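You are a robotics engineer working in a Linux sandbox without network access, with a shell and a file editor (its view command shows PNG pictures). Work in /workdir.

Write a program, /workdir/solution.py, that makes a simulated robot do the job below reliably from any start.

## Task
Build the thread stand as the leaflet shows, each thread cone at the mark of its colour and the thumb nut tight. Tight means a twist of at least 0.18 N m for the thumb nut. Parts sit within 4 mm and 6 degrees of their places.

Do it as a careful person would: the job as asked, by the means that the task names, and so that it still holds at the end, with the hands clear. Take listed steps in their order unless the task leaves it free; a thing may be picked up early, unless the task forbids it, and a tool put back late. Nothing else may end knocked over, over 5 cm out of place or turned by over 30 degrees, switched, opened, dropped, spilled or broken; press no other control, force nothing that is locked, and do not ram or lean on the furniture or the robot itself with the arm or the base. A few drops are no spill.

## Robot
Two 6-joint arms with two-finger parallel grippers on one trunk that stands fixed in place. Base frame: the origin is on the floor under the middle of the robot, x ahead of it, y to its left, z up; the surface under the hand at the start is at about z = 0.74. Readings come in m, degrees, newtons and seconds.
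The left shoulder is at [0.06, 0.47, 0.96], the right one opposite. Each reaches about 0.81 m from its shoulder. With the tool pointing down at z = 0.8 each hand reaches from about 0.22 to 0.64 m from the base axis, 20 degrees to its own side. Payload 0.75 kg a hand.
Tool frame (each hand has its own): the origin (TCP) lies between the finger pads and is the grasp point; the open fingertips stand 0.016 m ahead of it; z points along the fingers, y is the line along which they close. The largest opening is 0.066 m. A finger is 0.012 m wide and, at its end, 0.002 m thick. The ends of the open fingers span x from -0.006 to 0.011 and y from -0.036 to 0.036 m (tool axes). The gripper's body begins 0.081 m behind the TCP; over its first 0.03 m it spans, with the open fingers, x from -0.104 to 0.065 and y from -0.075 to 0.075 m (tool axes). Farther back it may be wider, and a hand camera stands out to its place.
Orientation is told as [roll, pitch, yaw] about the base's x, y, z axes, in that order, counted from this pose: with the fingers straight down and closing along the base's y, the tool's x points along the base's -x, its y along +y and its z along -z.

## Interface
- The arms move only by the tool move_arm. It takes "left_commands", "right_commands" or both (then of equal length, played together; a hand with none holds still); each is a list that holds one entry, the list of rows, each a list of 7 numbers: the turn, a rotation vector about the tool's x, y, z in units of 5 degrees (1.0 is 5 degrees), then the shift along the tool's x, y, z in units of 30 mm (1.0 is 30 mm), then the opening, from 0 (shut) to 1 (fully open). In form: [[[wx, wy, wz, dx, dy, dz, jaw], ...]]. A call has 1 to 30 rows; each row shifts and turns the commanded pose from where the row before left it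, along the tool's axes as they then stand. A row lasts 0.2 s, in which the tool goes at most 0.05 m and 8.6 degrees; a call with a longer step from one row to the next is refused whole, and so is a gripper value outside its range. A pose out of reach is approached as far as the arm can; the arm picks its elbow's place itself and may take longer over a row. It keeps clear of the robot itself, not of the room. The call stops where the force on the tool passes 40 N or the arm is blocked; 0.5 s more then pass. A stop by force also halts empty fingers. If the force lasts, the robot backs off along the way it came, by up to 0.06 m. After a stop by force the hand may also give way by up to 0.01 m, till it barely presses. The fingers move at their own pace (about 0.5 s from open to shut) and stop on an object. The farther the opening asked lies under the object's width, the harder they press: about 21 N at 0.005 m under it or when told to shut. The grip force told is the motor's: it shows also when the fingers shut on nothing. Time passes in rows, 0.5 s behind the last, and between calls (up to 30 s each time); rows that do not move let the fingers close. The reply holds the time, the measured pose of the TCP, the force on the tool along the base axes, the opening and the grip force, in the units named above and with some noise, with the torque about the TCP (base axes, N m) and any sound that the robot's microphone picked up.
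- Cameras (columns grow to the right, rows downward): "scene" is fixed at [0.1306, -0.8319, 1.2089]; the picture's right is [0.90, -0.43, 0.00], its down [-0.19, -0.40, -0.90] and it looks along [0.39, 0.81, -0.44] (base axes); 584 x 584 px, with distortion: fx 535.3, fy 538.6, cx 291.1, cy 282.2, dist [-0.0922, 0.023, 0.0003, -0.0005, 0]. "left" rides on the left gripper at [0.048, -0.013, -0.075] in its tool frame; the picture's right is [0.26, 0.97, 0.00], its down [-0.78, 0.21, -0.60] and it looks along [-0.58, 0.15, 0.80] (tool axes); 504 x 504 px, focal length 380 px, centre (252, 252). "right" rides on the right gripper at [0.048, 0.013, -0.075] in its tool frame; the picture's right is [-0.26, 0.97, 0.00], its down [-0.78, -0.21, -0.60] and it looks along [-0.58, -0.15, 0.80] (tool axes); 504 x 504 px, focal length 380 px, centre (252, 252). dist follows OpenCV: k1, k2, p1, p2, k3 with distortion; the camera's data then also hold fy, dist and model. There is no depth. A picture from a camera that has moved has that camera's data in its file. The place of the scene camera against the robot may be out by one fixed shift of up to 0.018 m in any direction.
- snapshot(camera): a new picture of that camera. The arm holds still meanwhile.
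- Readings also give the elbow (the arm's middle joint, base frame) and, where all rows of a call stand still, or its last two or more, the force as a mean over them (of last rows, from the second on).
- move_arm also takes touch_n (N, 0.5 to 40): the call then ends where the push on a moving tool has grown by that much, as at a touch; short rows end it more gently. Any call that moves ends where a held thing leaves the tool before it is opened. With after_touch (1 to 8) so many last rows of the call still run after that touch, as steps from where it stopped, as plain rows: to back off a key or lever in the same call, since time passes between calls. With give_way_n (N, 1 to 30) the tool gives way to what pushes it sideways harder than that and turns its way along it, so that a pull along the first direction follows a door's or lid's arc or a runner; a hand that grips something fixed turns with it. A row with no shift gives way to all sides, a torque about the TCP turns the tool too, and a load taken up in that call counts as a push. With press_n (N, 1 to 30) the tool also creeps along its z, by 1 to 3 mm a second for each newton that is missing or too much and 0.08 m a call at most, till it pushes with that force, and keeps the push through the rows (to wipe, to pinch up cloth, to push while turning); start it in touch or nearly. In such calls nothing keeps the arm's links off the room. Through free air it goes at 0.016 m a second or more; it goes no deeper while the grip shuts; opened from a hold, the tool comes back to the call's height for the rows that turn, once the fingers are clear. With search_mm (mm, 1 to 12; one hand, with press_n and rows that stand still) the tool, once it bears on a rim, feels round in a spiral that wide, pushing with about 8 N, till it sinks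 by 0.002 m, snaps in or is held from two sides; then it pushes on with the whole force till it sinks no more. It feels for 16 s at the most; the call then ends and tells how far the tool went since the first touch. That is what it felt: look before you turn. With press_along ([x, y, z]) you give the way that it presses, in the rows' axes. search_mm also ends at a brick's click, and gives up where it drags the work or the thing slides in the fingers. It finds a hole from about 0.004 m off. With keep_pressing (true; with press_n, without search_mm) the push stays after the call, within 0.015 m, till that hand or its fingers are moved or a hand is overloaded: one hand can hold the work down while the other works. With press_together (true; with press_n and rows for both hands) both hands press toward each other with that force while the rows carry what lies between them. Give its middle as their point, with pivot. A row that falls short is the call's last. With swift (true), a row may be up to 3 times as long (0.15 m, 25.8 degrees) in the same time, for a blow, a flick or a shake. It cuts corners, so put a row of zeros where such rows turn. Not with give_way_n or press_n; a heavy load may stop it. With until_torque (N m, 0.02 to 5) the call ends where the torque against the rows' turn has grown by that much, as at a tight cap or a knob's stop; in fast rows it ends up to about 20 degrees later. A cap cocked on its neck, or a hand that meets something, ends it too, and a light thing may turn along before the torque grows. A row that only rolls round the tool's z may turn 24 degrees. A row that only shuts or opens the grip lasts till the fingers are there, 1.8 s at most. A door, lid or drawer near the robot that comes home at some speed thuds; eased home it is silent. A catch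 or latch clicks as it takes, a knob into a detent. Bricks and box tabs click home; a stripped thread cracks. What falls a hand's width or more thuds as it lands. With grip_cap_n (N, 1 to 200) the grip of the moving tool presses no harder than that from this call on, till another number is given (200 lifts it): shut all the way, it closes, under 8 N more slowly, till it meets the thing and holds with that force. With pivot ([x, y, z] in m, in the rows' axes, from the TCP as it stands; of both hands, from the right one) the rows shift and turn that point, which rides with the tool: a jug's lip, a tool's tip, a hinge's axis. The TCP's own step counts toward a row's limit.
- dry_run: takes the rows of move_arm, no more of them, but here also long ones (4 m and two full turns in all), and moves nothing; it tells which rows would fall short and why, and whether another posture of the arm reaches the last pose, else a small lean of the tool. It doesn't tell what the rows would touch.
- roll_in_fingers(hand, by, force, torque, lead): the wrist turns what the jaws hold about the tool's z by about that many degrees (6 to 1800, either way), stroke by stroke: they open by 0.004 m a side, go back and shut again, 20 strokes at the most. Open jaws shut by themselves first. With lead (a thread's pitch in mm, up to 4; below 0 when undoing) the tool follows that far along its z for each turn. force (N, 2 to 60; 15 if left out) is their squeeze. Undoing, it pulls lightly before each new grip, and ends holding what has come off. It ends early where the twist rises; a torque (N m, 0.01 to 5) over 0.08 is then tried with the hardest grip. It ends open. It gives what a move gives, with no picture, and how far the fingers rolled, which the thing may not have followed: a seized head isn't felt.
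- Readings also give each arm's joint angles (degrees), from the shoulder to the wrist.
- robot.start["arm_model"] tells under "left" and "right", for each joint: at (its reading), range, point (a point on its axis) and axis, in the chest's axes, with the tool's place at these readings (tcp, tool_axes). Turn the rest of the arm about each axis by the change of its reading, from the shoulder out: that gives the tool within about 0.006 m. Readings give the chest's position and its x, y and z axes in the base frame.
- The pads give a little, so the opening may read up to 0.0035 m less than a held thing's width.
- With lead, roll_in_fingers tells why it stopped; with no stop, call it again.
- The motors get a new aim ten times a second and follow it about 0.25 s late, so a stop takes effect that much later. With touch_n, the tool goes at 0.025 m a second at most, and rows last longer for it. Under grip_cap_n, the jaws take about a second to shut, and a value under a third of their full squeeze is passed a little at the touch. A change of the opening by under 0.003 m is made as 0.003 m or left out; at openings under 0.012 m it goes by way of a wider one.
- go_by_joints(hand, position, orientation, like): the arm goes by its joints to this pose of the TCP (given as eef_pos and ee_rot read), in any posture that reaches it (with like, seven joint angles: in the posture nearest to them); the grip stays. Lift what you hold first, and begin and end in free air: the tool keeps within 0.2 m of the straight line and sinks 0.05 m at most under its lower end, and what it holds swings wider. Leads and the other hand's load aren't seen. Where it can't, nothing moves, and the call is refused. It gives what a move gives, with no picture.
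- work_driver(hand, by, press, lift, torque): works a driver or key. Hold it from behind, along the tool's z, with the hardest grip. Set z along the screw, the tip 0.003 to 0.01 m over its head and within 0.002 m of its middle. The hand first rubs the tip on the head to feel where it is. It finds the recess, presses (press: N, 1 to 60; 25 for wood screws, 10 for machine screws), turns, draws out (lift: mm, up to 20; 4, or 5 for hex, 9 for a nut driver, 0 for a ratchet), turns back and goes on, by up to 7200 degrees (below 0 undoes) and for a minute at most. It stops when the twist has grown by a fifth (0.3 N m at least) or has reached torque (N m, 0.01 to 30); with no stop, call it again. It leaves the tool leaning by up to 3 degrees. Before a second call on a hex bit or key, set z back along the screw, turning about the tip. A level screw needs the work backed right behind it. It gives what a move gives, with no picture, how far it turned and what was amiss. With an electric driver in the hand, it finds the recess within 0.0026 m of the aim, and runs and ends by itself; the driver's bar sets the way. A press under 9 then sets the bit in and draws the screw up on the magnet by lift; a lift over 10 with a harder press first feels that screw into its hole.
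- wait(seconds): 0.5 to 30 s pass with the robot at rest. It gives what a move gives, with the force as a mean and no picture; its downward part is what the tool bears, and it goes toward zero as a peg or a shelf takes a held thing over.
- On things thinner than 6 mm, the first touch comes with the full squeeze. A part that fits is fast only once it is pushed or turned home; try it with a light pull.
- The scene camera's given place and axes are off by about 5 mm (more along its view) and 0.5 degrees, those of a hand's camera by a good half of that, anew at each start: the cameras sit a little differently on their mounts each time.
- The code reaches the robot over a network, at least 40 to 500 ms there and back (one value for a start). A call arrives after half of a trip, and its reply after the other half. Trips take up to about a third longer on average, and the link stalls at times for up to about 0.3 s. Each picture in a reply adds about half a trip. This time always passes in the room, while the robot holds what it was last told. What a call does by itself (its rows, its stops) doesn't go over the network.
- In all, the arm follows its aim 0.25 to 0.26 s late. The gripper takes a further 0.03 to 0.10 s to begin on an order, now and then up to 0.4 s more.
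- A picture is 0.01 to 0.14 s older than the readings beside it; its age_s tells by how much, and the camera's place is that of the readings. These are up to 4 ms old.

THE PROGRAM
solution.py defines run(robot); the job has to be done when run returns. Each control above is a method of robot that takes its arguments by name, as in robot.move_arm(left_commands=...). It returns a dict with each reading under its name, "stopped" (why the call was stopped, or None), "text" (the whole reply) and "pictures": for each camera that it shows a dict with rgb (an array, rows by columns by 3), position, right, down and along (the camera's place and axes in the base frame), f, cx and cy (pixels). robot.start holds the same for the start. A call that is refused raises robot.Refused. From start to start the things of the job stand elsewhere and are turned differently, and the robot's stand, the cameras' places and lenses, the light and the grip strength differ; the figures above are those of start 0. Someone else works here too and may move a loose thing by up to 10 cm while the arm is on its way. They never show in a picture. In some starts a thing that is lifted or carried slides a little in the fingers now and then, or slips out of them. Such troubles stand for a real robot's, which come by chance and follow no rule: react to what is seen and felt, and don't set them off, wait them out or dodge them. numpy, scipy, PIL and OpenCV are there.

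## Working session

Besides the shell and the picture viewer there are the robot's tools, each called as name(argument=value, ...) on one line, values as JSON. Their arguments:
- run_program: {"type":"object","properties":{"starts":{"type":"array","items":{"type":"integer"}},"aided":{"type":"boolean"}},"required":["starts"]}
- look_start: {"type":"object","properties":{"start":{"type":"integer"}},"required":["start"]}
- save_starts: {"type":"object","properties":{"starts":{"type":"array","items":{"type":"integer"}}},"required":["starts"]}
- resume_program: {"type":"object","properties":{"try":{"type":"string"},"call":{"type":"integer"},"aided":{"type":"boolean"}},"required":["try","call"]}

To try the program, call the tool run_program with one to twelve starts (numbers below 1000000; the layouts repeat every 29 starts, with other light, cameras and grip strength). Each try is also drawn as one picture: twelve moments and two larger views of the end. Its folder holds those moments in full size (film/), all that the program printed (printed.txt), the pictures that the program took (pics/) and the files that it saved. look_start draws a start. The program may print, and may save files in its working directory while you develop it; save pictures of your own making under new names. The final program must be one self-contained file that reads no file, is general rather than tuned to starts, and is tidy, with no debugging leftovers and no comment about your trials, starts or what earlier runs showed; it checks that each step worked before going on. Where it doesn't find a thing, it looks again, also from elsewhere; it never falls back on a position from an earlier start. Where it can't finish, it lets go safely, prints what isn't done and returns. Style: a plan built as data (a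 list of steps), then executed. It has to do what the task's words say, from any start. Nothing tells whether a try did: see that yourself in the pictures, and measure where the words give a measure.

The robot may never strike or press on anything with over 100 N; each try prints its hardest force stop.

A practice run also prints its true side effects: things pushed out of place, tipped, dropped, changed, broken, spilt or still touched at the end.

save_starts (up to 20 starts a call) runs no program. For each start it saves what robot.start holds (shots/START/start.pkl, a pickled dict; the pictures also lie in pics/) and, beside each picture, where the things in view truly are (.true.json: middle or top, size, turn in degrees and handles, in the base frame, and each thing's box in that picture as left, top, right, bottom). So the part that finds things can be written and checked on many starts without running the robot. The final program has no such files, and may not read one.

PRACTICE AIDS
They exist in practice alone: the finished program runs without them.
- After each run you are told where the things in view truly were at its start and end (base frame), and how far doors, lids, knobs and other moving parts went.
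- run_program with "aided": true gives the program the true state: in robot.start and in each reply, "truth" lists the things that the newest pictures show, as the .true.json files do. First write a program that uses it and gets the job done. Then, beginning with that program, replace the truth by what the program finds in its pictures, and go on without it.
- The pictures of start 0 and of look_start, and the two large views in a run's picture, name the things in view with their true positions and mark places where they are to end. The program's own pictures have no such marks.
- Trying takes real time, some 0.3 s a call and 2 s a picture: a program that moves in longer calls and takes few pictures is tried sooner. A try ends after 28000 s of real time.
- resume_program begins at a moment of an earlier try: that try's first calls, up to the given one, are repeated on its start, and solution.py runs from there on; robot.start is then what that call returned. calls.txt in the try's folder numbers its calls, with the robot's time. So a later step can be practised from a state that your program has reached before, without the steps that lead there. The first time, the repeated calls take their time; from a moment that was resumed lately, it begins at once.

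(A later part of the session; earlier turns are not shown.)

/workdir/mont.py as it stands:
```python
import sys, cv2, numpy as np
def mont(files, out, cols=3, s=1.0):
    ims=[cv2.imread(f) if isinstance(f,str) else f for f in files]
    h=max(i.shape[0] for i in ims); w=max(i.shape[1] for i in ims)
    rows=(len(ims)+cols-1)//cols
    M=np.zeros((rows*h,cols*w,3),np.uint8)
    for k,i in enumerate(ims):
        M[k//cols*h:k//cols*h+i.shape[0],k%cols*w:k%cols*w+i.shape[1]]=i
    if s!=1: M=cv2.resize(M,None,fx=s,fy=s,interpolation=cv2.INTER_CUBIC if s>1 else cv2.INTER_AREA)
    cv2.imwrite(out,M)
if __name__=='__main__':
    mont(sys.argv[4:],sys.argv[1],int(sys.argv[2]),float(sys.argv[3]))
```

```bash
cd /workdir && cat src/70_grasp.py src/80_work.py src/85_drag.py
```

```text
# ------------------------------------------------------------------ choosing grips

TILTS = np.array([0, 10, 20, 28, 35, 42, 50, 60, 70]) * DEG
HOVER = 0.05
Grip = namedtuple('Grip', 'cost tool')


def alike(kind, pose):
    """All poses in which a part looks as it does in this one."""
    turns = kind.turns or 24
    return [pose @ frame(R=rot_z(2 * np.pi * k / turns)) for k in range(turns)]


def opening_for(kind):
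    return min(kind.width * MM + 0.014, FULL_OPENING)


def tool_on(kind, pose, tilt, side):
    """The tool as it grips a part, with the fingertips just clear of the table."""
    pad = PAD * [kind.name != 'thumb nut', 1, 1]
    tool = pose @ tool_pose(UP * kind.grip * MM, side, tilt) @ frame(-pad)
    lowest = carry(tool, np.concatenate(finger_hulls(kind.width * MM)))[:, 2].min()
    return raised(tool, max(0, TABLE + 1.5 * MM - lowest))


class Planner:
    """Chooses arms, grips and places to put things down."""

    def __init__(self, world):
        self.world = world

    def easiest(self, hand, tools, lift, balls, skip):
        """Of some tool poses, the one that the arm works at best, from there up to `lift` above it."""
        options, best = [], Grip(np.inf, None)
        for tool in tools:
            path = [reachable(hand, tool)]
            path += [reachable(hand, raised(tool, lift))] if path[0] is not None else []
            if path[-1] is not None:
                stretch = max(norm(wrist_of(hand, raised(tool, h))) for h in (0, lift))
                cost = (np.arccos(np.clip(-tool[2, 2], -1, 1)) / (30 * DEG) + abs(path[0][3]) / (50 * DEG)
                        + abs(path[0][5]) / (150 * DEG) + ramp(stretch, 0.56, REACH) + ramp(stretch, 0.3, 0.2))
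                options.append((cost, tool, path))
        for cost, tool, path in sorted(options, key=lambda option: option[0]):
            if cost >= best.cost:
                break
            room = self.world.room(hand, path, balls, skip).min()
            cost += 3 * ramp(room, 9 * MM, 2 * MM) * (tool[2, 3] > TABLE + 0.03 or room < 4 * MM)
            if room > 2 * MM and cost < best.cost:
                best = Grip(cost, tool)
        return best

    def grips(self, thing, pose, lift=HOVER, only=None):
        """The best tool pose for each way (hand, tilt, side) to hold a part that has this pose."""
        kind, grips = thing.kind, {}
        balls = body_balls(opening_for(kind))
        sides = np.arange(4 if kind.turns == 1 else 1) * np.pi / 2
        for way in only or product(SIDE, TILTS, sides):
            hand, tilt, side = way
            if norm(pose[:3, 3] - shoulder(hand)) < 0.9:
                tools = [tool_on(kind, turned, tilt, side) for turned in alike(kind, pose)]
                grip = self.easiest(hand, tools, lift, balls, [thing])
                if grip.tool is not None:
                    grips[way] = grip
        return grips

    @staticmethod
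    def match(here, there):
        """The way to hold a part that suits two places best, and its cost."""
        return min(((here[way].cost + there[way].cost, way) for way in here if way in there),
                   default=(np.inf, None))

    def spots(self, thing, keep_out=()):
        """Free places for a part on the table."""
        world, kind = self.world, thing.kind
        others = world.solids_of(other for other in world.things if other is not thing) + list(keep_out)
        others += world.walls(0.03)
        balls, spots = kind.shape.balls(0), []
        for p in cells(*(np.arange(a + 0.04, b - 0.03, 0.03) for a, b in zip(*world.table)), TABLE):
            for yaw in np.arange(8 if kind.turns == 1 else 1) * np.pi / 4:
                placed = carry_balls(frame(p, rot_z(yaw)), balls)
                if norm(p - thing.place) > 0.05 and world.on_table(placed, 0.02).all():
                    room = clearance(placed, others).min()
                    if room > 0.02:
                        spots.append((frame(p, rot_z(yaw)), room))
        return spots

    def stopover(self, thing, here, there, keep_out=()):
        """A place to put a part down, and how to hold it, such that it can best be taken on from there."""
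        spots, best = self.spots(thing, keep_out), (np.inf, None, None)
        for first, second in product({way[0] for way in here}, {way[0] for way in there} or SIDE):
            def bother(spot):
                far = max(norm((spot[0][:3, 3] - shoulder(hand))[:2]) for hand in (first, second))
                move = gap(thing.pose, spot[0])
                return (max(far, 0.45) - 2 * min(spot[1], 0.05) + 0.2 * norm(move[:3])
                        + 0.02 * norm(move[3:]) * (thing.kind.turns == 1))

            ways = {way for way in here if way[0] == first} | {way for way in there if way[0] == second}
            for pose, room in sorted(spots, key=bother)[:40 if thing.kind.turns == 1 else 10]:
                between = self.grips(thing, pose, only=ways)
                cost, way = self.match(here, between)
                cost += min(self.match(between, there)[0], 20 + 20 * norm(pose[:3, 3] - shoulder(second)))
                cost += 2 * ramp(room, 0.05, 0.02)
                if cost < best[0]:
                    best = cost, pose, way
        if best[1] is None:
            raise Trouble(f'no place to put the {thing.kind.name} down')
        return best[1:]

    def release_pose(self, arm, pose, lift):
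        """The tool pose at which the held part has this pose, or one like it."""
        kind = arm.held.kind
        tools = [turned @ inv(arm.in_hand) for turned in alike(kind, pose)]
        tool = self.easiest(arm.hand, tools, lift, body_balls(opening_for(kind)), [arm.held]).tool
        if tool is None:
            raise Trouble(f'the {kind.name} cannot be brought to its place as it is held')
        return tool


# ------------------------------------------------------------------ handling parts

class Seat(namedtuple('Seat', 'x y z entry mate')):
    """A part's place in the base's frame (mm), the height at which its foot meets its mate, and that mate."""

    @property
    def pose(self):
        return frame(np.array(self[:3]) * MM)

    @property
    def depth(self):
        return (self.entry - self.z) * MM


def seat_for(name, boss=0):
    mast = {'lower mast': (12, SOCKET_TOP, None), 'upper mast': (107, 147, 'lower mast'),
            'guide arm': (204, 240, 'upper mast'), 'thumb nut': (226, 240, 'guide arm')}
    spool = {'pin': (12, BOSS_TOP), 'plate': (BOSS_TOP, 112)}
    return Seat(*SOCKET, *mast[name]) if name in mast else Seat(*BOSSES[boss], *spool.get(name, (40.8, 112)), None)


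class Handler:
    """Picks parts up and puts them down."""

    def __init__(self, robot):
        self.robot, self.calibration, self.world = robot, Calibration(), World()
        self.arms = {hand: Arm(robot, hand, self.calibration) for hand in SIDE}
        self.watch, self.planner = Watch(self.world, self.arms, self.calibration), Planner(self.world)

    @property
    def base(self):
        return self.world.one('base')

    def pick(self, thing, way, tool):
        """Grips a part in the given way and lifts it."""
        world, watch, kind, arm = self.world, self.watch, thing.kind, self.arms[way[0]]
        watch.use(arm)
        arm.jaw = 1.0
        world.go(arm, raised(tool, HOVER))
        if not watch.fit(arm.look(), thing.host or thing, 10 * MM):
            (thing.host or thing).lost = True
            raise Trouble(f'the {kind.name} is not at its place')
        tool = min((tool_on(kind, turned, *way[1:]) for turned in alike(kind, thing.pose)),
                   key=lambda option: norm(gap(option, tool)[3:]))
        arm.jaw = opening_for(kind) / FULL_OPENING
        arm.settle(raised(tool, 0.6 * HOVER), PAD, 2 * MM, 5 * MM, 2 * DEG)
        arm.line(raised(tool, 3 * MM))
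        arm.settle(tool, PAD, 1.2 * MM, 1.0 * MM, 1.2 * DEG, 5)
        arm.in_hand = inv(arm.pose) @ thing.pose
        arm.in_hand[1, 3] -= carry(arm.in_hand, UP * kind.grip * MM)[1]
        arm.grip(0)
        if not arm.grips(kind):
            arm.grip(opening_for(kind))
            arm.line(raised(tool, HOVER))
            raise Trouble(f'the fingers missed the {kind.name}')
        arm.held, thing.held, thing.host = thing, True, None
        arm.line(raised(arm.pose, HOVER), 6 * MM, free=False)
        return arm

    def let_go(self, arm, lift):
        thing = arm.held
        thing.pose, thing.held, arm.held = arm.pose @ arm.in_hand, False, None
        arm.grip(opening_for(thing.kind))
        arm.line(raised(arm.pose, lift), 8 * MM)
        arm.grip(FULL_OPENING)

    def put_down(self, arm, pose):
        thing = arm.held
        self.world.go(arm, raised(self.planner.release_pose(arm, pose, HOVER), 0.6 * HOVER))
        self.watch.fit_held(arm.look(), arm)
        tool = self.planner.release_pose(arm, pose, HOVER)
        arm.settle(raised(tool, 6 * MM), arm.in_hand[:3, 3], 3 * MM, 2 * MM, 1.2 * DEG)
        arm.line(raised(tool, -1.5 * MM), 2 * MM, free=False)
        self.let_go(arm, HOVER)
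        if not self.watch.fit(arm.look(), thing):
            thing.lost = True
            raise Trouble(f'the {thing.kind.name} is not where it was put')

    def fetch(self, name, pose, lift, level=False):
        """Picks up a part such that it can be brought to a pose, if need be by way of a stopover."""
        planner, things = self.planner, [thing for thing in self.world.all(name) if not thing.seat]
        for arm in self.arms.values():
            if arm.held in things:
                return arm
        for _ in range(4):
            there = {way: grip for way, grip in planner.grips(things[0], pose, lift).items() if not (level and way[1])}
            options = [(thing, planner.grips(thing, thing.pose)) for thing in things]
            thing, here = min(options, key=lambda option: (planner.match(option[1], there)[0], -len(option[1])))
            cost, way = planner.match(here, there)
            if way and (cost < 8 or not thing.kind.stands):
                return self.pick(thing, way, here[way].tool)
            if not (here and there and thing.kind.stands):
                break
            spot, way = planner.stopover(thing, here, there)
            self.put_down(self.pick(thing, way, here[way].tool), spot)
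        raise Trouble(f'the {name} cannot be reached')

    def recover(self):
        """After trouble: finds out what the hands still hold, and looks for what has gone astray."""
        for arm in self.arms.values():
            if arm.held:
                arm.grip(0)
                if not arm.grips(arm.held.kind):
                    thing, arm.held = arm.held, None
                    thing.pose, thing.held, thing.lost = levelled(arm.pose @ arm.in_hand), False, True
        for thing in self.world.things:
            if thing.lost:
                self.watch.search(thing)


class Hauler(Handler):
    """Slides the base, with both hands, to within the reach of both arms."""

    NUT_REACH, FRICTION = 0.53, 20.0

    def legs(self):
        """The ways, toward the robot and then sideways, to where the right hand stands upright over the socket."""
        start = levelled(self.base.pose)
        x = max(self.world.table[0][0] + 0.076, 0.29)
        ahead = x + SOCKET[0] * MM - shoulder('right')[0]
        y = min(shoulder('right')[1] + np.sqrt(self.NUT_REACH ** 2 - ahead ** 2), 0.0)
        corners = [start, frame([x, start[1, 3], TABLE]), frame([x, y, TABLE])]
        if abs(start[0, 3] - x) < 0.012 and abs(yaw_of(start)) < 8 * DEG:
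            corners = corners[::2]
        return [[nudged(a, gap(a, b) * t) for t in np.linspace(0, 1, int(norm(gap(a, b)[:3]) / 0.008) + 2)]
                for a, b in zip(corners, corners[1:]) if norm(gap(a, b)[:3]) > 0.012]

    def grips_on_base(self, way):
        """For each hand, its pose on an outer boss in the base's frame, closing along the way if it can."""
        world, grips = self.world, {}
        skip = [thing for thing in world.things if thing.kind.width and not thing.host] + [self.base]
        heading, balls = unit(gap(way[0], way[-1])[:3]), body_balls(0.04)
        for hand, boss in zip(SIDE, BOSSES[::3]):
            options = []
            for tilt, side in product(TILTS, np.arange(-90, 91, 15) * DEG):
                tool = tool_pose(np.array([*boss, 24]) * MM, side, tilt) @ frame(-PAD)
                placed = carry_balls(tool, balls)
                apart = (placed[:, 1] * SIDE[hand] - placed[:, 3]).min() > 0.02
                if apart and clearance(placed, self.base.kind.shape.solids).min() > -1.5 * MM:
                    cost = max(self.planner.easiest(hand, [pose @ tool], HOVER, balls, skip).cost
                               for pose in way[::8] + way[-1:])
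                    options.append((cost + 12 * (tool[:3, 0] @ heading / np.cos(tilt)) ** 2, tilt, side, tool))
            cost, _, _, grips[hand] = min(options)
            if cost == np.inf:
                raise Trouble(f'the {hand} hand cannot reach the base')
        return grips

    def in_the_way(self, legs, grips):
        """The loose parts that the base or the hands would meet."""
        swept = [self.base.kind.shape.solids_at(pose)[0] for way in legs for pose in way[1:]]
        hands = np.concatenate([arm_balls(hand, joints_for(hand, pose @ tool), body_balls(0.045))
                                for way, tools in zip(legs, grips) for hand, tool in tools.items()
                                for pose in way[::2] + way[-1:]])
        return [thing for thing in self.world.things if thing.kind.width and not thing.host and (
            clearance(carry_balls(thing.pose, thing.kind.shape.balls(0)), swept).min() < 0.015
            or clearance(hands, self.world.solids_of([thing])).min() < 0.012)]

    def clear_way(self, legs, grips):
        """Sets aside what is in the base's way, where it will be easy to take later."""
        planner = self.planner
        keep_out = [Solid(pose, np.array([0.075, 0.175, 0.1]), False)
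                    for way in legs for pose in way[::2] + way[-1:]]
        for _ in range(12):
            things = self.in_the_way(legs, grips)
            if not things:
                return
            options = [(thing, planner.grips(thing, thing.pose)) for thing in things]
            thing, here = min(options, key=lambda item: min((grip.cost for grip in item[1].values()), default=np.inf))
            seat = seat_for(thing.kind.name, 1 if thing.place[1] > 0 else 2)
            there = planner.grips(thing, legs[-1][-1] @ seat.pose, seat.depth + 0.025)
            spot, how = planner.stopover(thing, here, there, keep_out)
            self.put_down(self.pick(thing, how, here[how].tool), spot)
        raise Trouble('the way of the base is not clear')

    def take_boss(self, arm, grip):
        arm.jaw = 1.0
        self.world.go(arm, raised(self.base.pose @ grip, HOVER))
        if not self.watch.fit(arm.look(), self.base):
            raise Trouble('the base was not at its place')
        tool = self.base.pose @ grip
        arm.jaw = 0.04 / FULL_OPENING
        arm.settle(raised(tool, 0.6 * HOVER), PAD, 2 * MM, 5 * MM, 2 * DEG)
        arm.line(raised(tool, 3 * MM))
        arm.settle(tool, PAD, 1.5 * MM, 1.5 * MM, 1.5 * DEG, 4)
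        arm.grip(0)
        if abs(arm.width - 0.0225) > 4 * MM:
            raise Trouble('the fingers missed the base')

    def move_both(self, aims):
        rows = {hand + '_commands': [arm.rows(aims[hand], 2)[0]] for hand, arm in self.arms.items()}
        reply = self.robot.move_arm(**rows)
        for hand, arm in self.arms.items():
            arm.note(reply, aims[hand][-1])
        if reply['stopped']:
            raise Trouble(f"the arms were stopped: {reply['stopped']}")

    def drag(self, way):
        """Slides the base with both hands. The soft arms pull ahead by what friction holds back."""
        holds = {hand: inv(way[0]) @ arm.pose for hand, arm in self.arms.items()}
        pulls, extras = ({hand: np.zeros(6) for hand in SIDE} for _ in range(2))
        for k in list(range(1, len(way), 3)) + [len(way) - 1] * 2:
            poses, aims = (way[k:k + 3] + way[-1:] * 3)[:3], {}
            for hand, arm in self.arms.items():
                heading = unit((poses[-1] @ holds[hand] - way[k - 1] @ holds[hand])[:3, 3])
                pull = np.r_[self.FRICTION / 2 * heading, 0, 0, 0] + extras[hand]
                aims[hand] = arm.aims([joints_for(hand, pose @ holds[hand]) for pose in poses],
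                                      np.linspace(pulls[hand], pull, 4)[1:])
                pulls[hand] = pull
            self.move_both(aims)
            for hand, arm in self.arms.items():
                J = jacobian(hand, arm.q)[:2]
                lag = (poses[-1] @ holds[hand] - arm.pose)[:2, 3]
                extras[hand][:2] = np.clip(extras[hand][:2] + 0.4 * np.linalg.solve(J / STIFFNESS @ J.T, lag), -10, 10)
            left, right = (carry(arm.pose, PAD) for arm in self.arms.values())
            row = frame([*(left + right)[:2] / 2, TABLE], rot_z(np.arctan2(*(left - right)[:2] * [-1, 1])))
            self.world.shift(self.base, row @ frame([-BOSSES[0][0] * MM, 0, 0]))
        self.move_both({hand: arm.aims([arm.q] * 4, np.linspace(pulls[hand], 0, 5)[1:])
                        for hand, arm in self.arms.items()})

    def release(self):
        low = [arm for arm in self.arms.values() if arm.pose[2, 3] < TABLE + 0.07]
        for arm in low:
            arm.grip(0.04)
        for arm in low:
            arm.line(raised(arm.pose, HOVER))
            arm.grip(FULL_OPENING)

    def bring_base(self):
        for _ in range(5):
            legs = self.legs()
            if not legs:
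                break
            grips = [self.grips_on_base(way) for way in legs]
            self.clear_way(legs, grips)
            for arm in self.arms.values():
                self.world.go_home(arm)
            try:
                for hand, arm in self.arms.items():
                    self.take_boss(arm, grips[0][hand])
                self.drag((self.legs() or legs)[0])
            finally:
                self.release()
            self.watch.fit(self.arms['right'].look(), self.base)
        for arm in self.arms.values():
            self.watch.calibrate(arm, 3)
```

```bash
cd /workdir && cat src/87_fit.py src/90_plan.py; echo ------; cat full.py; echo ------; cat rec.py; echo -----; cat mk.py; cat lg.sh
```

```text
class Fitter(Hauler):
    """Fits parts to the stand."""

    HOPS = [(0, 0), (0, 0), (1.5, 0), (-1.5, 0), (0, 1.5), (0, -1.5), (2, 2), (-2, -2), (2, -2), (-2, 2)]
    PUSH, TIGHT, NUT_CAUGHT = 7.0, 0.18, 7 * MM

    def aim_at(self, arm, seat):
        """Measures the held part and the stand; gives the pose that the part is to end in."""
        view = arm.look()
        self.watch.fit_held(view, arm)
        self.watch.fit(view, self.base, 4 * MM)
        pose = self.base.pose @ seat.pose
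        if seat.mate:
            mate = self.world.one(seat.mate)
            lean = carry(mate.pose, UP * (seat.entry - mate.seat.z) * MM)
            pose = frame([*lean[:2], pose[2, 3]], rot_z(yaw_of(mate.pose)))
        return self.planner.release_pose(arm, pose, seat.depth + 0.01) @ arm.in_hand

    def height_over(self, arm, pose):
        return (arm.pose @ arm.in_hand)[2, 3] - pose[2, 3]

    def wiggle(self, arm, pose):
        """Pushes the held part down while its foot circles and it twists a little."""
        here = raised(pose, self.height_over(arm, pose) - MM)
        twist = (3 if arm.held.kind.turns else 10) * DEG
        poses = [nudged(here, np.r_[r * np.cos(a), r * np.sin(a), 0, 0, 0, r / (1.5 * MM) * twist * np.sin(1.5 * a)])
                 @ inv(arm.in_hand) for a, r in zip(np.arange(16) * np.pi / 3, np.r_[0, 0, [1.5 * MM] * 12, 0, 0])]
        arm.push(poses, self.PUSH * np.r_[0.4, 0.7, [1] * 13, 0.5])

    def sink(self, arm, pose, start, end):
        """Lowers the held part from one height over its end pose to another, unless it is blocked."""
        for height in np.linspace(start, end, int((start - end) / 0.014) + 2)[1:]:
            arm.line(raised(pose, height) @ inv(arm.in_hand), 3 * MM, free=False)
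            for _ in range(2):
                if self.height_over(arm, pose) > height + 3 * MM:
                    self.wiggle(arm, pose)
            if self.height_over(arm, pose) > height + 3 * MM:
                return False
        return True

    def insert(self, arm, seat, end=0.0):
        """Brings the held part into or onto its mate, down to `end` above its seat."""
        clear = seat.depth + 0.015
        tool = self.planner.release_pose(arm, self.base.pose @ seat.pose, clear)
        self.world.go(arm, raised(tool, clear))
        for hop in self.HOPS:
            pose = nudged(self.aim_at(arm, seat), np.r_[np.array(hop) * MM, 0, 0, 0, 0])
            try:
                arm.settle(raised(pose, seat.depth + 4 * MM) @ inv(arm.in_hand), arm.in_hand[:3, 3], tries=7)
                if self.sink(arm, pose, seat.depth + 4 * MM, end):
                    return pose
            except Trouble:
                arm.line(raised(arm.pose, max(0, clear - self.height_over(arm, pose))), 4 * MM, free=False)
                raise
            arm.line(raised(pose, clear) @ inv(arm.in_hand), 4 * MM, free=False)
        raise Trouble(f'the {arm.held.kind.name} does not go in')

    def sits(self, arm, thing, seat):
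        """Whether a part is seen to sit at its place."""
        watch, world = self.watch, self.world
        for steep in (None, 50 * DEG, 30 * DEG):
            thing.pose, thing.host = self.base.pose @ seat.pose, self.base
            top = carry(thing.pose, UP * thing.kind.top)
            for view in watch.look_at(arm, top, 0.16, steep, [thing]) if steep else [arm.look()]:
                watch.fit(view, self.base, 4 * MM)
                if watch.fit_alone(view, thing, spread(0.4, 3, 0.8, 1.5)):
                    off = gap(self.base.pose @ seat.pose, thing.pose)
                    if norm(off[:2]) < 4 * MM and abs(off[2]) < 2.5 * MM:
                        return True
        return False

    def mount(self, name, boss=0):
        if name == 'cone':
            name = self.world.marks[boss] + ' cone'
        seat = seat_for(name, boss)
        arm = self.fetch(name, self.base.pose @ seat.pose, seat.depth + 0.02)
        thing, tool = arm.held, self.insert(arm, seat) @ inv(arm.in_hand)
        arm.push([tool] * 9, self.PUSH * np.array([0.2, 0.4, 0.6, 0.8, 1, 1, 0.6, 0.3, 0]))
        self.let_go(arm, max(HOVER, seat.depth + 0.015))
        if not self.sits(arm, thing, seat):
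            thing.host, thing.lost = None, True
            raise Trouble(f'the {name} does not sit at its place')
        thing.seat = seat

    def regrip_nut(self, arm, nut):
        """Opens, swings the wrist back, measures the nut and grips it again."""
        arm.grip(opening_for(nut.kind))
        arm.roll(-150 * DEG - arm.aim[5])
        view = arm.look()
        if not self.watch.fit_alone(view, nut, spread(1.5, 2, 0.5, 0.1)):
            raise Trouble('the thumb nut is not on its stud')
        tool = frame(carry(nut.pose, UP * (nut.kind.grip * MM + PAD[2] + MM)),
                     rot_z(yaw_of(arm.pose @ frame(R=FINGERS_DOWN))) @ FINGERS_DOWN)
        arm.settle(tool, PAD * UP, 1.0 * MM, 1.0 * MM, 1.2 * DEG, 4)
        arm.in_hand = inv(arm.pose) @ nut.pose
        arm.grip(0)
        if not arm.grips(nut.kind):
            raise Trouble('the fingers missed the thumb nut')

    def screw_on(self, name):
        """Runs the nut down stroke by stroke, and turns on until the fingers slip on it."""
        seat, nut = seat_for(name), self.world.one(name)
        arm = self.fetch(name, self.base.pose @ seat.pose, seat.depth + 0.02, level=True)
        pose = self.insert(arm, seat, self.NUT_CAUGHT)
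        self.wiggle(arm, pose)
        nut.pose, nut.held, nut.host, arm.held = raised(pose, self.height_over(arm, pose)), False, self.base, None
        running, twist = [], 0.0
        try:
            for _ in range(24):
                self.regrip_nut(arm, nut)
                height = nut.place[2] - pose[2, 3]
                if height > self.NUT_CAUGHT - 1.5 * MM:
                    arm.push([arm.pose] * 2, [2, 4])
                torque = arm.roll(230 * DEG, until_torque=0.2)
                nut.pose = raised(nut.pose, -0.6 * MM)
                if torque is not None and height > 2 * MM:
                    running.append(torque)
                if torque is None or height < 0.5 * MM:
                    arm.follow([arm.q], free=False)
                    twist = max(arm.roll(7 * DEG) for _ in range(11)) - np.median(running or [0.1])
                    arm.roll(arm.motors[5] - arm.aim[5])
                    if twist > self.TIGHT + 0.02 and height < 2.5 * MM:
                        break
        finally:
            arm.grip(opening_for(nut.kind))
            arm.line(raised(arm.pose, 0.025), 5 * MM, free=False)
            arm.grip(FULL_OPENING)
        if twist < self.TIGHT or not self.sits(arm, nut, seat):
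            raise Trouble('the thumb nut is not tight')
        nut.seat = seat
        print(f'The thumb nut took a twist of about {twist:.2f} N m.')


# ------------------------------------------------------------------ the job

class Worker(Fitter):
    def look_around(self):
        for arm in self.arms.values():
            arm.go_by_joints(arm.home)
        for arm in self.arms.values():
            self.watch.calibrate(arm, 6)
        self.watch.survey()

    def stand_clear(self):
        for arm in self.arms.values():
            self.world.go_home(arm)


Step = namedtuple('Step', 'words action arguments')

PLAN = [
    Step('find the parts', Worker.look_around, ()),
    Step('slide the base within reach', Worker.bring_base, ()),
    *[Step(f'pin {boss + 1}', Worker.mount, ('pin', boss)) for boss in (0, 1, 2, 3)],
    *[Step(f'plate {boss + 1}', Worker.mount, ('plate', boss)) for boss in (0, 1, 2, 3)],
    *[Step(f'holder {boss + 1}', Worker.mount, ('holder', boss)) for boss in (3, 2, 1, 0)],
    *[Step(f'cone {boss + 1}', Worker.mount, ('cone', boss)) for boss in (3, 2, 1, 0)],
    Step('lower mast', Worker.mount, ('lower mast',)),
    Step('upper mast', Worker.mount, ('upper mast',)),
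    Step('guide arm', Worker.mount, ('guide arm',)),
    Step('thumb nut', Worker.screw_on, ('thumb nut',)),
    Step('hands clear', Worker.stand_clear, ()),
]
TRIES = 6


def carry_out(worker, step):
    for _ in range(TRIES):
        try:
            worker.recover()
            step.action(worker, *step.arguments)
            return True
        except (Trouble, worker.robot.Refused) as trouble:
            print(f'{step.words}: {trouble}')
    return False
------
def run(robot):
    k,done=begin(robot)
    try:
        for i,step in list(enumerate(PLAN))[done or 0:STOP]:
            log('STEP',i,step.words); TAG[0]=step.words
            if not carry_out(k,step): log('FAILED',step.words); save_state('failed',i); break
            save_state('s%d'%(i+1),i+1)
        else: log('ALL DONE', 'grip %.1f'%GRIP[0])
    except Exception: log(traceback.format_exc())
    dump()
GRIP=[0]
def t_grip(s,r,p,w):
    if p is not True and w==0: GRIP[0]=s.reply[s.hand+'_grasp_force']
trace(Arm,'grip',t_grip)
STOP=99
------

import pickle,time,traceback,base64,zlib
np.set_printoptions(precision=1,suppress=True,linewidth=200)
VIEWS=[]; TAG=['']; LOGF=open('dev.txt','w'); NC=[0]; T0=time.time()
def log(*a): print('[%d]'%NC[0],*a,file=LOGF,flush=True)
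U6=np.array([MM]*3+[DEG]*3)
_look=Arm.look
def _rec(self):
    v=_look(self); w=WK[0].world
    VIEWS.append(dict(tag=TAG[0],hand=self.hand,pic=dict(v.picture,rgb=cv2.imencode('.png',v.picture['rgb'])[1]),pose=v.pose,doubt=v.doubt,width=self.width,mount=self.calibration.mount(self.hand),tool=self.pose,motors=self.motors,
      held=self.held and self.held.kind.name,in_hand=self.in_hand,things=things_of(w),call=NC[0])); v.n=len(VIEWS)-1; return v
Arm.look=_rec
WK=[None]
def things_of(w): return [(t.kind.name,t.pose,w.things.index(t.host) if t.host else -1,t.held,t.seat and tuple(t.seat),t.lost) for t in w.things]
def dump(**k): pickle.dump(dict(views=VIEWS,cal=WK[0].calibration.__dict__,**k),open('views.pkl','wb'))
class Counting:
    def __init__(s,r): s.r=r; s.start=r.start; s.Refused=r.Refused; s.last=r.start
    def __getattr__(s,n):
        def f(**k):
            NC[0]+=1; o=getattr(s.r,n)(**k)
            if 'left_eef_pos' in o: s.last=o
            if o.get('stopped'): log('STOPPED',n,o['stopped'])
            if 'out of reach' in o.get('text',''): log('CLIPPED',[l for l in o['text'].split('\n') if 'reach' in l])
            for l in o.get('text','').split('\n'):
                if 'sound' in l.lower() or 'heard' in l.lower(): log('SOUND',l[:200])
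            return o
        return f
def save_state(name,extra=None):
    k=WK[0]; w=k.world
    S=dict(cal=k.calibration.__dict__,things=things_of(w),table=w.table,known=w.known,marks=w.marks,call=NC[0],extra=extra,
      arms={h:(a.aim,a.bias,a.jaw,w.things.index(a.held) if a.held else -1,a.in_hand,a.motors,a.width) for h,a in k.arms.items()})
    pickle.dump(S,open('state_%s.pkl'%name,'wb')); log('state',name,'t=%.0f real=%.0f'%(k.robot.last['t'],time.time()-T0))
def load_state(k,S):
    w=k.world; k.calibration.__dict__.update(S['cal']); w.table,w.known=S['table'],S['known']; NC[0]=S['call']
    w.things[:]=[Thing(KINDS[r[0]],r[1],None,r[4] and Seat(*r[4]) if len(r)>4 else None,r[3],len(r)>4 and r[5]) for r in S['things']]; w.marks=S.get('marks',COLOURS)
    for t,r in zip(w.things,S['things']):
        t.host=w.things[r[2]] if r[2]>=0 else None
        if len(r)==4 and t.host is w.things[0]: t.seat=seat_for(t.kind.name,int(np.argmin([abs(b[1]*MM-carry(inv(w.things[0].pose),t.place)[1]) for b in BOSSES])))
    for h,a in k.arms.items():
        a.aim,a.bias,a.jaw,i,a.in_hand,a.motors,a.width=S['arms'][h]; a.held=w.things[i] if i>=0 else None
    return S['extra']
def trace(cls,name,f):
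    old=getattr(cls,name)
    def new(self,*a,**k):
        pre=f(self,None,True,*a,**k)
        try: r=old(self,*a,**k)
        except Trouble as e: log('  trouble in',name,':',e); raise
        f(self,r,(pre,),*a,**k); return r
    setattr(cls,name,new)
FITS=[]
_fi=Fit.__init__
def _fit(self,*a,**k): _fi(self,*a,**k); FITS[:]=[self]
Fit.__init__=_fit
def t_fit(s,r,p,view,thing,*a):
    if p is True: return thing.pose
    log('  fit',thing.kind.name,'v%d'%view.n,r,'sup %.2f n %d'%(FITS[0].support,FITS[0].count),gap(p[0],FITS[0].pose)/U6)
def t_held(s,r,p,view,arm):
    if p is True: return arm.in_hand
    log('  held v%d'%view.n,r,'sup %.2f n %d'%(FITS[0].support,FITS[0].count),gap(p[0],FITS[0].pose)/U6,'sd',np.sqrt(np.diag(FITS[0].cov))/U6)
def t_pick(s,r,p,thing,way,tool):
    if p is True: TAG[0]='pick '+thing.kind.name; log('pick',thing.kind.name,way[0],'tilt %d side %d'%(round(way[1]/DEG),way[2]/DEG),thing.place/MM,'q',joints_for(way[0],tool)/DEG)
    else: log('  width %.1f'%(r.width/MM),'in hand',r.in_hand[:3,3]/MM)
def t_settle(s,r,p,goal,*a,**k):
    if p is True: return NC[0]
    log('  settle',NC[0]-p[0],'calls miss %.1f'%(r/MM),gap(s.pose,goal)/U6)
def t_line(s,r,p,goal,*a,**k):
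    if p is not True: log('  line short',gap(s.pose,goal)/U6,'F',np.array(s.reply[s.hand+'_force']))
def t_alone(s,r,p,view,thing,*a):
    if p is True: return thing.pose
    log('  alone',thing.kind.name,'v%d'%view.n,r,'sup %.2f n %d'%(FITS[0].support,FITS[0].count),gap(p[0],FITS[0].pose)/U6)
def t_wig(s,r,p,arm,pose):
    if p is True: return s.height_over(arm,pose)
    log('  wiggle %.1f -> %.1f'%(p[0]/MM,s.height_over(arm,pose)/MM))
def t_ins(s,r,p,arm,*a):
    if p is not True: log('  inserted at %.1f'%(s.height_over(arm,r)/MM))
def t_roll(s,r,p,a,**k):
    if p is not True and a>0: log('  roll %d'%(a/DEG),r and round(r,2))
def t_put(s,r,p,arm,pose):
    if p is True: log('  put down at',pose[:3,3]/MM)
def t_search(s,r,p,thing):
    if p is True: TAG[0]='search '+thing.kind.name; log('search',thing.kind.name,thing.place/MM)
    else: log('  found at',thing.place/MM,thing.pose[:3,2])
for c,n,f in ((Watch,'fit',t_fit),(Watch,'fit_held',t_held),(Watch,'fit_alone',t_alone),(Watch,'search',t_search),(Handler,'pick',t_pick),(Handler,'put_down',t_put),(Arm,'settle',t_settle),(Arm,'line',t_line),(Arm,'roll',t_roll),(Fitter,'wiggle',t_wig),(Fitter,'insert',t_ins)): trace(c,n,f)
_print=print
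def print(*a,**k):
    if k: _print(*a,**k)
    else: log('PRINT',*a)
def begin(robot):
    k=WK[0]=Worker(Counting(robot))
    SS=[pickle.loads(zlib.decompress(base64.b64decode(x))) for x in STATE]
    return k,(load_state(k,min(SS,key=lambda S:sum(norm(S['arms'][h][5]-a.motors) for h,a in k.arms.items()))) if SS else None)
def t_both(s,r,p,aims):
    if p is not True: log('  both',*[np.r_[a.pose[:3,3]/MM,a.width/MM,a.reply[h+'_force']] for h,a in s.arms.items()])
trace(Hauler,'move_both',t_both)
def t_follow(s,r,p,path,*a,**k):
    if p is True: return s.q
    if len(path)==1 and DEEP: log('     step asked',(path[0]-p[0])/DEG*10,'got',(s.q-p[0])/DEG*10,'bias',s.bias/DEG*10)
DEEP=False
trace(Arm,'follow',t_follow)

def t_clear(s,r,p,*a):
    if p is True: return NC[0]
    if NC[0]>p[0]: save_state('cleared')
trace(Hauler,'clear_way',t_clear)
-----
# python mk.py script.py [run state]...  -> solution.py
import sys,glob,base64,zlib,pickle
src=''.join(open(f).read() for f in sorted(glob.glob('/workdir/src/*.py')))
st=[]
for r,n in zip(sys.argv[2::2],sys.argv[3::2]):
    f=glob.glob(f'/workdir/runs/{r}*/state_{n}.pkl')[0]; b=open(f,'rb').read(); st.append(base64.b64encode(zlib.compress(b)).decode()); print(f,'call',pickle.loads(b)['call'])
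open('/workdir/solution.py','w').write(src+'\nSTATE=%r\n'%st+open('/workdir/rec.py').read()+open(sys.argv[1]).read())
compile(open('/workdir/solution.py').read(),'s','exec')
#!/bin/bash
# lg.sh [run] [grep -v pattern]
d=$(ls -d runs/${1:-}* | tail -1); echo $d; grep -v "${2:-line short\|settle [1-5] \|both}" $d/dev.txt | sed 's/ sd \[.*//; s/  */ /g; s/\[ /[/g' | cut -c1-${3:-150}
```

```bash
cd /workdir && python mk.py full.py && wc -l solution.py && cat dev.py
```

```text
2061 solution.py
import glob,pickle,json,sys,time
for f in sorted(glob.glob('/workdir/src/*.py')): exec(compile(open(f).read(),f,'exec'))
from mont import mont
np.set_printoptions(precision=3,suppress=True,linewidth=200)
def campose(p): 
    U,_,V=np.linalg.svd(np.array([p['right'],p['down'],p['along']]).T); return frame(p['position'],U@V)
def draw(view,items,crop=None,z=2):
    im=cv2.resize(view.rgb[...,::-1].clip(0,255).astype('uint8'),None,fx=z,fy=z,interpolation=cv2.INTER_CUBIC)
    for k,(sh,T) in enumerate(items):
        for u in view.outline(sh,T)[1]:
            cv2.circle(im,tuple(np.int32(((u+.5)*z-.5)*8)),5,[(0,255,0),(255,0,255),(0,255,255),(255,255,0)][k%4],-1,cv2.LINE_AA,3)
    if crop:
        c=np.int32(view.project(np.array(crop[0]))*z); r=crop[1]*z; c=np.clip(c,r,im.shape[0]-r)
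        im=im[c[1]-r:c[1]+r,c[0]-r:c[0]+r]
    return im[::-1,::-1].copy() if not view.dist.any() else im
def shots(log):
    out=[]
    for t,r in pickle.load(open(log,'rb')):
        if 'left_eef_pos' in r: last=r
        if t.startswith('snap'):
            h=t.split()[1]; out.append((h,last,r['pictures'][h],r.get('truth')))
    return out
def refine(build,g,obs,sig,iters=4,cov=spread(5,5,3,3),reach=2.0,names=None):
    """obs: list of [view,pose]; refines shape parameters g (mm) with prior sig"""
    g=np.array(g,float); g0=g.copy(); sig=np.maximum(np.broadcast_to(sig,g.shape),1e-4); G=[o[1] for o in obs]
    for it in range(iters):
        sh=build(g); D=[]
        for i in range(len(g)):
            for e in (1e-3,-1e-3):
                s2=build(g+e*np.eye(len(g))[i])
                if len(s2.data)==len(sh.data): break
            D.append((s2.data[:,:3]-sh.data[:,:3])/e)
        D=np.array(D); H=np.diag(1/sig**2); b=(g0-g)/sig**2; sup=[]
        for o,gs in zip(obs,G):
            v=o[0]; f=Fit(v,sh,gs,cov,o[1],(reach+1,reach,1.5)); o[1]=T=f.pose; sup.append(f.support)
            idx=sh.seen_from(carry(inv(T),v.pose[:3,3])); idx=idx[v.shows(carry(T,sh.data[idx,:3]))]
            P,uv,n,pa,w=v.outline(sh,T)
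            if len(uv)<8: continue
            off,wo=v.edges(uv,n,pa,reach)
            gr=np.stack([((v.project(P+1e-5*e)-uv)*n).sum(1)/1e-5 for e in np.eye(3)],1)
            J=np.c_[gr,np.cross(P-T[:3,3],gr)]; K=((D[:,idx]@T[:3,:3].T)*gr).sum(2).T
            w=w*wo**2/(1+(off/(reach*.6))**2)**2
            sft=lever(gs[:3,3]-v.pose[:3,3]); pr=inv(cov+sft@v.doubt@sft.T)
            A=inv(J.T@(J*w[:,None])+pr); C=K.T@(J*w[:,None])
            H+=K.T@(K*w[:,None])-C@A@C.T; b+=K.T@(w*off)-C@A@(J.T@(w*off)+pr@gap(T,gs))
        g=g+np.linalg.solve(H,b)
    sd=np.sqrt(np.diag(inv(H)))
    print('support %.2f'%np.mean(sup),' '.join('%s=%.2f(%.2f)'%(n,a,b) for n,a,b in zip(names.split(',') if names else range(99),g,sd)))
    return g
def plot(series,xl,yl,w=440,h=300,title='',line=False):
    im=np.full((h,w,3),255,np.uint8); f=lambda x,y:(int((x-xl[0])/(xl[1]-xl[0])*(w-1)),int((yl[1]-y)/(yl[1]-yl[0])*(h-1)))
    st=10**np.floor(np.log10((yl[1]-yl[0])/2.5)); st*=5 if (yl[1]-yl[0])/st>14 else 1
    for y in np.arange(np.ceil(yl[0]/st)*st,yl[1],st): cv2.line(im,f(xl[0],y),f(xl[1],y),(215,)*3); cv2.putText(im,'%g'%round(y,3),f(xl[0],y),0,.35,(90,)*3)
    cv2.line(im,f(0,yl[0]),f(0,yl[1]),(215,)*3); cv2.putText(im,title,(40,14),0,.5,(0,0,0))
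    for k,(x,y) in enumerate(series):
        c=[(0,0,220),(220,0,0),(0,150,0),(0,150,220),(200,0,200),(0,0,0)][k%6]; P=[f(a,b) for a,b in zip(x,y)]
        for p in P: cv2.circle(im,p,2,c,-1)
        if line: cv2.polylines(im,[np.int32(P)],False,c,1)
    return im
def load(run):
    D=pickle.load(open(glob.glob(f'/workdir/runs/{run}*/views.pkl')[0],'rb'))
    return D
def view_of(d):
    v=View(dict(d['pic'],rgb=cv2.imdecode(d['pic']['rgb'],1)),d['pose'],d['doubt'],finger_mask(d['mount'],d['width'],5)); v.tag=d['tag']; v.d=d; v.hand=d['hand']; v.motors=d['motors']; return v
def tri(obs):
    A=np.zeros((3,3)); b=np.zeros(3)
    for v,uv in obs: r=v.ray(uv); M=np.eye(3)-np.outer(r,r); A+=M; b+=M@v.pose[:3,3]
    p=np.linalg.solve(A,b); return (p-[0,0,TABLE])/MM,round(max(norm(v.project(p)-uv) for v,uv in obs),1)
import copy
def moved(s,T):
    s=copy.deepcopy(s); R=T[:3,:3]; s.data[:,:3]=carry(T,s.data[:,:3])
    for i in (3,6,9,12): s.data[:,i:i+3]=s.data[:,i:i+3]@R.T
    s.blocks=[(f@R.T,o+(f@R.T)@T[:3,3]) for f,o in s.blocks]; return s
def fitpart(build,names,g,sig,views,T,psig=(5,5,4,.01,.01,.01),reaches=(5,4,3,2,1.5),crop=70,z=3,mid=.02):
    n=len(g); G=np.r_[g,np.zeros(6)]; U=[MM]*3+[DEG]*3
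    b=lambda G:moved(build(G[:n]),nudged(frame(R=T[:3,:3]),G[n:]*U))
    for v in views: v.doubt=spread(.3,.3,.05,.05)
    import io,contextlib
    for r in reaches:
        with contextlib.redirect_stdout(io.StringIO()) as o: G=refine(b,G,[[v,frame(T[:3,3])] for v in views],np.r_[np.broadcast_to(sig,n),psig],2,spread(.01,.01,.001,.001),r,names+',x,y,z,lx,ly,yaw')
    print(o.getvalue(),end=''); P=nudged(T,G[n:]*U)
    return [draw(v,[(build(G[:n]),P)],(carry(P,[0,0,mid]),crop),z) for v in views]
def load_views(run):
    D=load(run); cal=Calibration(); cal.__dict__.update(D['cal'])
    for d in D['views']: d['pose']=cal.camera(d['hand'],d['motors'])[0]; d['doubt']=cal.doubt(d['hand'],d['motors']); d['mount']=cal.mount(d['hand'])
    return D,cal,[view_of(d) for d in D['views']]
def world_of(d):
    w=World(); w.things=[Thing(KINDS[r[0]],r[1],None,r[4] and Seat(*r[4]) if len(r)>4 else None,r[3]) for r in d['things']]
    for t,r in zip(w.things,d['things']): t.host=w.things[r[2]] if r[2]>=0 else None
    for t in w.things:
        if t.held: t.pose=d['tool']@d['in_hand']
    return w
def show(run,idx=None,z=1,cols=4,s=1,over=True,out='v/a.png'):
    D=load(run); ims=[]
    for i in (range(len(D['views'])) if idx is None else idx):
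        d=D['views'][i]; v=view_of(d); w=world_of(d); items=[]
        if over:
            items=[(w.shape_of(t),t.pose) for t in w.things if t.host is None and t.kind.name!='leaflet']
        im=draw(v,items,z=z); cv2.putText(im,'%d %s'%(i,d['tag']),(5,15),0,.5,(255,255,255)); ims.append(im)
    mont(ims,out,cols,s)
```

run_program(starts=[1,2,3,4,5,6,7,10])

```text
start 1: the simulator could not run this start; take another

start 2: the program ran to its end; ended at 3520 s after 1485 calls; force stops 1, the hardest at 47 N; side effects: ts guide is still touched; ts nut is still touched; picture: runs/026_start2/film.png
truly, at the start (base frame, m): thread stand base middle [0.428, 0.052, 0.768], turned -95.0 degrees; spool pin middle [0.5, -0.181, 0.796], turned -95.0 degrees; spool plate middle [0.592, -0.229, 0.744], turned 170.0 degrees; cone holder middle [0.346, 0.276, 0.759], turned -141.0 degrees; blue thread cone middle [0.407, 0.387, 0.795], turned -112.0 degrees; spool pin middle [0.497, -0.216, 0.796], turned -95.0 degrees; spool plate middle [0.32, -0.351, 0.744], turned -124.0 degrees; orange thread cone middle [0.655, 0.321, 0.795], turned -128.0 degrees; spool pin middle [0.495, -0.251, 0.796], turned -95.0 degrees; spool plate middle [0.364, -0.178, 0.744], turned 84.0 degrees; cone holder middle [0.249, 0.32, 0.759], turned -44.0 degrees; red thread cone middle [0.44, 0.289, 0.795], turned -139.0 degrees; spool pin middle [0.492, -0.285, 0.796], turned -95.0 degrees; spool plate middle [0.684, -0.259, 0.744], turned -34.0 degrees; cone holder middle [0.278, 0.248, 0.759], turned 97.0 degrees; green thread cone middle [0.57, 0.445, 0.795], turned -96.0 degrees
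truly, at the end (base frame, m): thread stand base middle [0.292, -0.028, 0.768], turned -86.0 degrees; spool pin middle [0.273, 0.082, 0.802], turned -99.0 degrees; spool plate middle [0.282, -0.066, 0.776], turned 129.0 degrees; blue thread cone middle [0.273, 0.082, 0.836], turned -154.0 degrees; spool plate middle [0.278, 0.009, 0.776], turned -41.0 degrees; orange thread cone middle [0.278, 0.006, 0.836], turned -168.0 degrees; spool plate middle [0.274, 0.082, 0.776], turned 91.0 degrees; red thread cone middle [0.284, -0.066, 0.836], turned -180.0 degrees; spool plate middle [0.287, -0.139, 0.776], turned 105.0 degrees; green thread cone middle [0.289, -0.141, 0.836], turned -165.0 degrees; lower mast middle [0.338, -0.025, 0.819], turned 4.0 degrees; upper mast middle [0.341, -0.059, 0.991], turned 7.0 degrees; thread guide middle [0.309, -0.032, 1.019], turned -86.0 degrees; thumb nut middle [0.334, -0.016, 1.034], turned -30.0 degrees; leaflet middle [0.644, 0.045, 0.873], turned -90.0 degrees; pin block middle [0.491, -0.284, 0.754], turned -94.0 degrees

start 3: the simulator could not run this start; take another

start 4: the simulator could not run this start; take another

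start 5: the program did not end by itself; ended at 195 s after 62 calls; force stops 0; side effects: none; picture: runs/026_start5/film.png
truly, at the start (base frame, m): thread stand base middle [0.477, 0.04, 0.768], turned -89.0 degrees; spool pin middle [0.543, -0.152, 0.796], turned -92.0 degrees; spool plate middle [0.342, -0.181, 0.744], turned -10.0 degrees; cone holder middle [0.303, 0.353, 0.759], turned -108.0 degrees; blue thread cone middle [0.371, 0.331, 0.795], turned -90.0 degrees; spool pin middle [0.541, -0.187, 0.796], turned -92.0 degrees; spool plate middle [0.431, -0.249, 0.744], turned 24.0 degrees; cone holder middle [0.314, 0.232, 0.759], turned 57.0 degrees; orange thread cone middle [0.618, 0.42, 0.795], turned -150.0 degrees; spool pin middle [0.54, -0.222, 0.796], turned -92.0 degrees; spool plate middle [0.653, -0.408, 0.744], turned 37.0 degrees; cone holder middle [0.381, 0.264, 0.759], turned -40.0 degrees; red thread cone middle [0.563, 0.315, 0.795], turned 128.0 degrees; spool pin middle [0.539, -0.257, 0.796], turned -92.0 degrees; spool plate middle [0.434, -0.34, 0.744], turned 20.0 degrees; cone holder middle [0.405, 0.452, 0.759], turned -137.0 degrees
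truly, at the end (base frame, m): thread stand base middle [0.477, 0.04, 0.768], turned -89.0 degrees; spool pin middle [0.543, -0.152, 0.796], turned -92.0 degrees; spool plate middle [0.342, -0.181, 0.744], turned -10.0 degrees; cone holder middle [0.303, 0.353, 0.759], turned -108.0 degrees; blue thread cone middle [0.371, 0.331, 0.795], turned -90.0 degrees; spool pin middle [0.541, -0.187, 0.796], turned -92.0 degrees; spool plate middle [0.431, -0.249, 0.744], turned 24.0 degrees; cone holder middle [0.314, 0.232, 0.759], turned 57.0 degrees; orange thread cone middle [0.618, 0.42, 0.795], turned -150.0 degrees; spool pin middle [0.54, -0.222, 0.796], turned -92.0 degrees; spool plate middle [0.653, -0.408, 0.744], turned 37.0 degrees; cone holder middle [0.381, 0.264, 0.759], turned -40.0 degrees; red thread cone middle [0.563, 0.315, 0.795], turned 128.0 degrees; spool pin middle [0.539, -0.257, 0.796], turned -92.0 degrees; spool plate middle [0.434, -0.34, 0.744], turned 20.0 degrees; cone holder middle [0.405, 0.452, 0.759], turned -137.0 degrees

start 6: the simulator could not run this start; take another

start 7: the simulator could not run this start; take another

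start 10: the program did not end by itself; ended at 176 s after 59 calls; force stops 0; side effects: none; picture: runs/026_start10/film.png
truly, at the start (base frame, m): thread stand base middle [0.454, 0.052, 0.768], turned -87.0 degrees; spool pin middle [0.477, -0.15, 0.796], turned -86.0 degrees; spool plate middle [0.579, -0.281, 0.744], turned -113.0 degrees; cone holder middle [0.35, 0.449, 0.759], turned -160.0 degrees; blue thread cone middle [0.415, 0.377, 0.795], turned -115.0 degrees; spool pin middle [0.48, -0.185, 0.796], turned -86.0 degrees; spool plate middle [0.362, -0.177, 0.744], turned 3.0 degrees; cone holder middle [0.377, 0.29, 0.759], turned -22.0 degrees; orange thread cone middle [0.5, 0.321, 0.795], turned 53.0 degrees; spool pin middle [0.483, -0.22, 0.796], turned -86.0 degrees; spool plate middle [0.288, -0.361, 0.744], turned 99.0 degrees; red thread cone middle [0.269, 0.251, 0.795], turned -5.0 degrees; spool pin middle [0.485, -0.255, 0.796], turned -86.0 degrees; spool plate middle [0.398, -0.422, 0.744], turned -37.0 degrees; cone holder middle [0.286, 0.393, 0.759], turned -127.0 degrees; green thread cone middle [0.665, 0.369, 0.795], turned -60.0 degrees
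truly, at the end (base frame, m): thread stand base middle [0.454, 0.052, 0.768], turned -87.0 degrees; spool pin middle [0.477, -0.15, 0.796], turned -86.0 degrees; spool plate middle [0.579, -0.281, 0.744], turned -113.0 degrees; cone holder middle [0.35, 0.449, 0.759], turned -160.0 degrees; blue thread cone middle [0.415, 0.377, 0.795], turned -115.0 degrees; spool pin middle [0.48, -0.185, 0.796], turned -86.0 degrees; spool plate middle [0.362, -0.177, 0.744], turned 3.0 degrees; cone holder middle [0.377, 0.29, 0.759], turned -22.0 degrees; orange thread cone middle [0.5, 0.321, 0.795], turned 53.0 degrees; spool pin middle [0.483, -0.22, 0.796], turned -86.0 degrees; spool plate middle [0.288, -0.361, 0.744], turned 99.0 degrees; red thread cone middle [0.269, 0.251, 0.795], turned -5.0 degrees; spool pin middle [0.485, -0.255, 0.796], turned -86.0 degrees; spool plate middle [0.398, -0.422, 0.744], turned -37.0 degrees; cone holder middle [0.286, 0.393, 0.759], turned -127.0 degrees; green thread cone middle [0.665, 0.369, 0.795], turned -60.0 degrees
```

```bash
cd /workdir; ls runs | tail -8; for s in 5 10; do ls runs/026_start$s; cat runs/026_start$s/printed.txt | tail; cat runs/026_start$s/dev.txt | tail -5; tail -3 runs/026_start$s/calls.txt | cut -c1-300; done; free -m; nproc
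```

```text
026_start1
026_start10
026_start2
026_start3
026_start4
026_start5
026_start6
026_start7
calls.txt
dev.txt
film
film.png
pics
printed.txt
solution.py
[0] STEP 0 find the parts
60 189.1 s snapshot
61 194.4 s move_arm
62 194.8 s snapshot
calls.txt
dev.txt
film
film.png
pics
printed.txt
solution.py
[0] STEP 0 find the parts
57 170.9 s snapshot
58 175.9 s move_arm
59 176.0 s snapshot
               total        used        free      shared  buff/cache   available
Mem:            3984         344        3682          13         162        3640
Swap:              0           0           0
2
```

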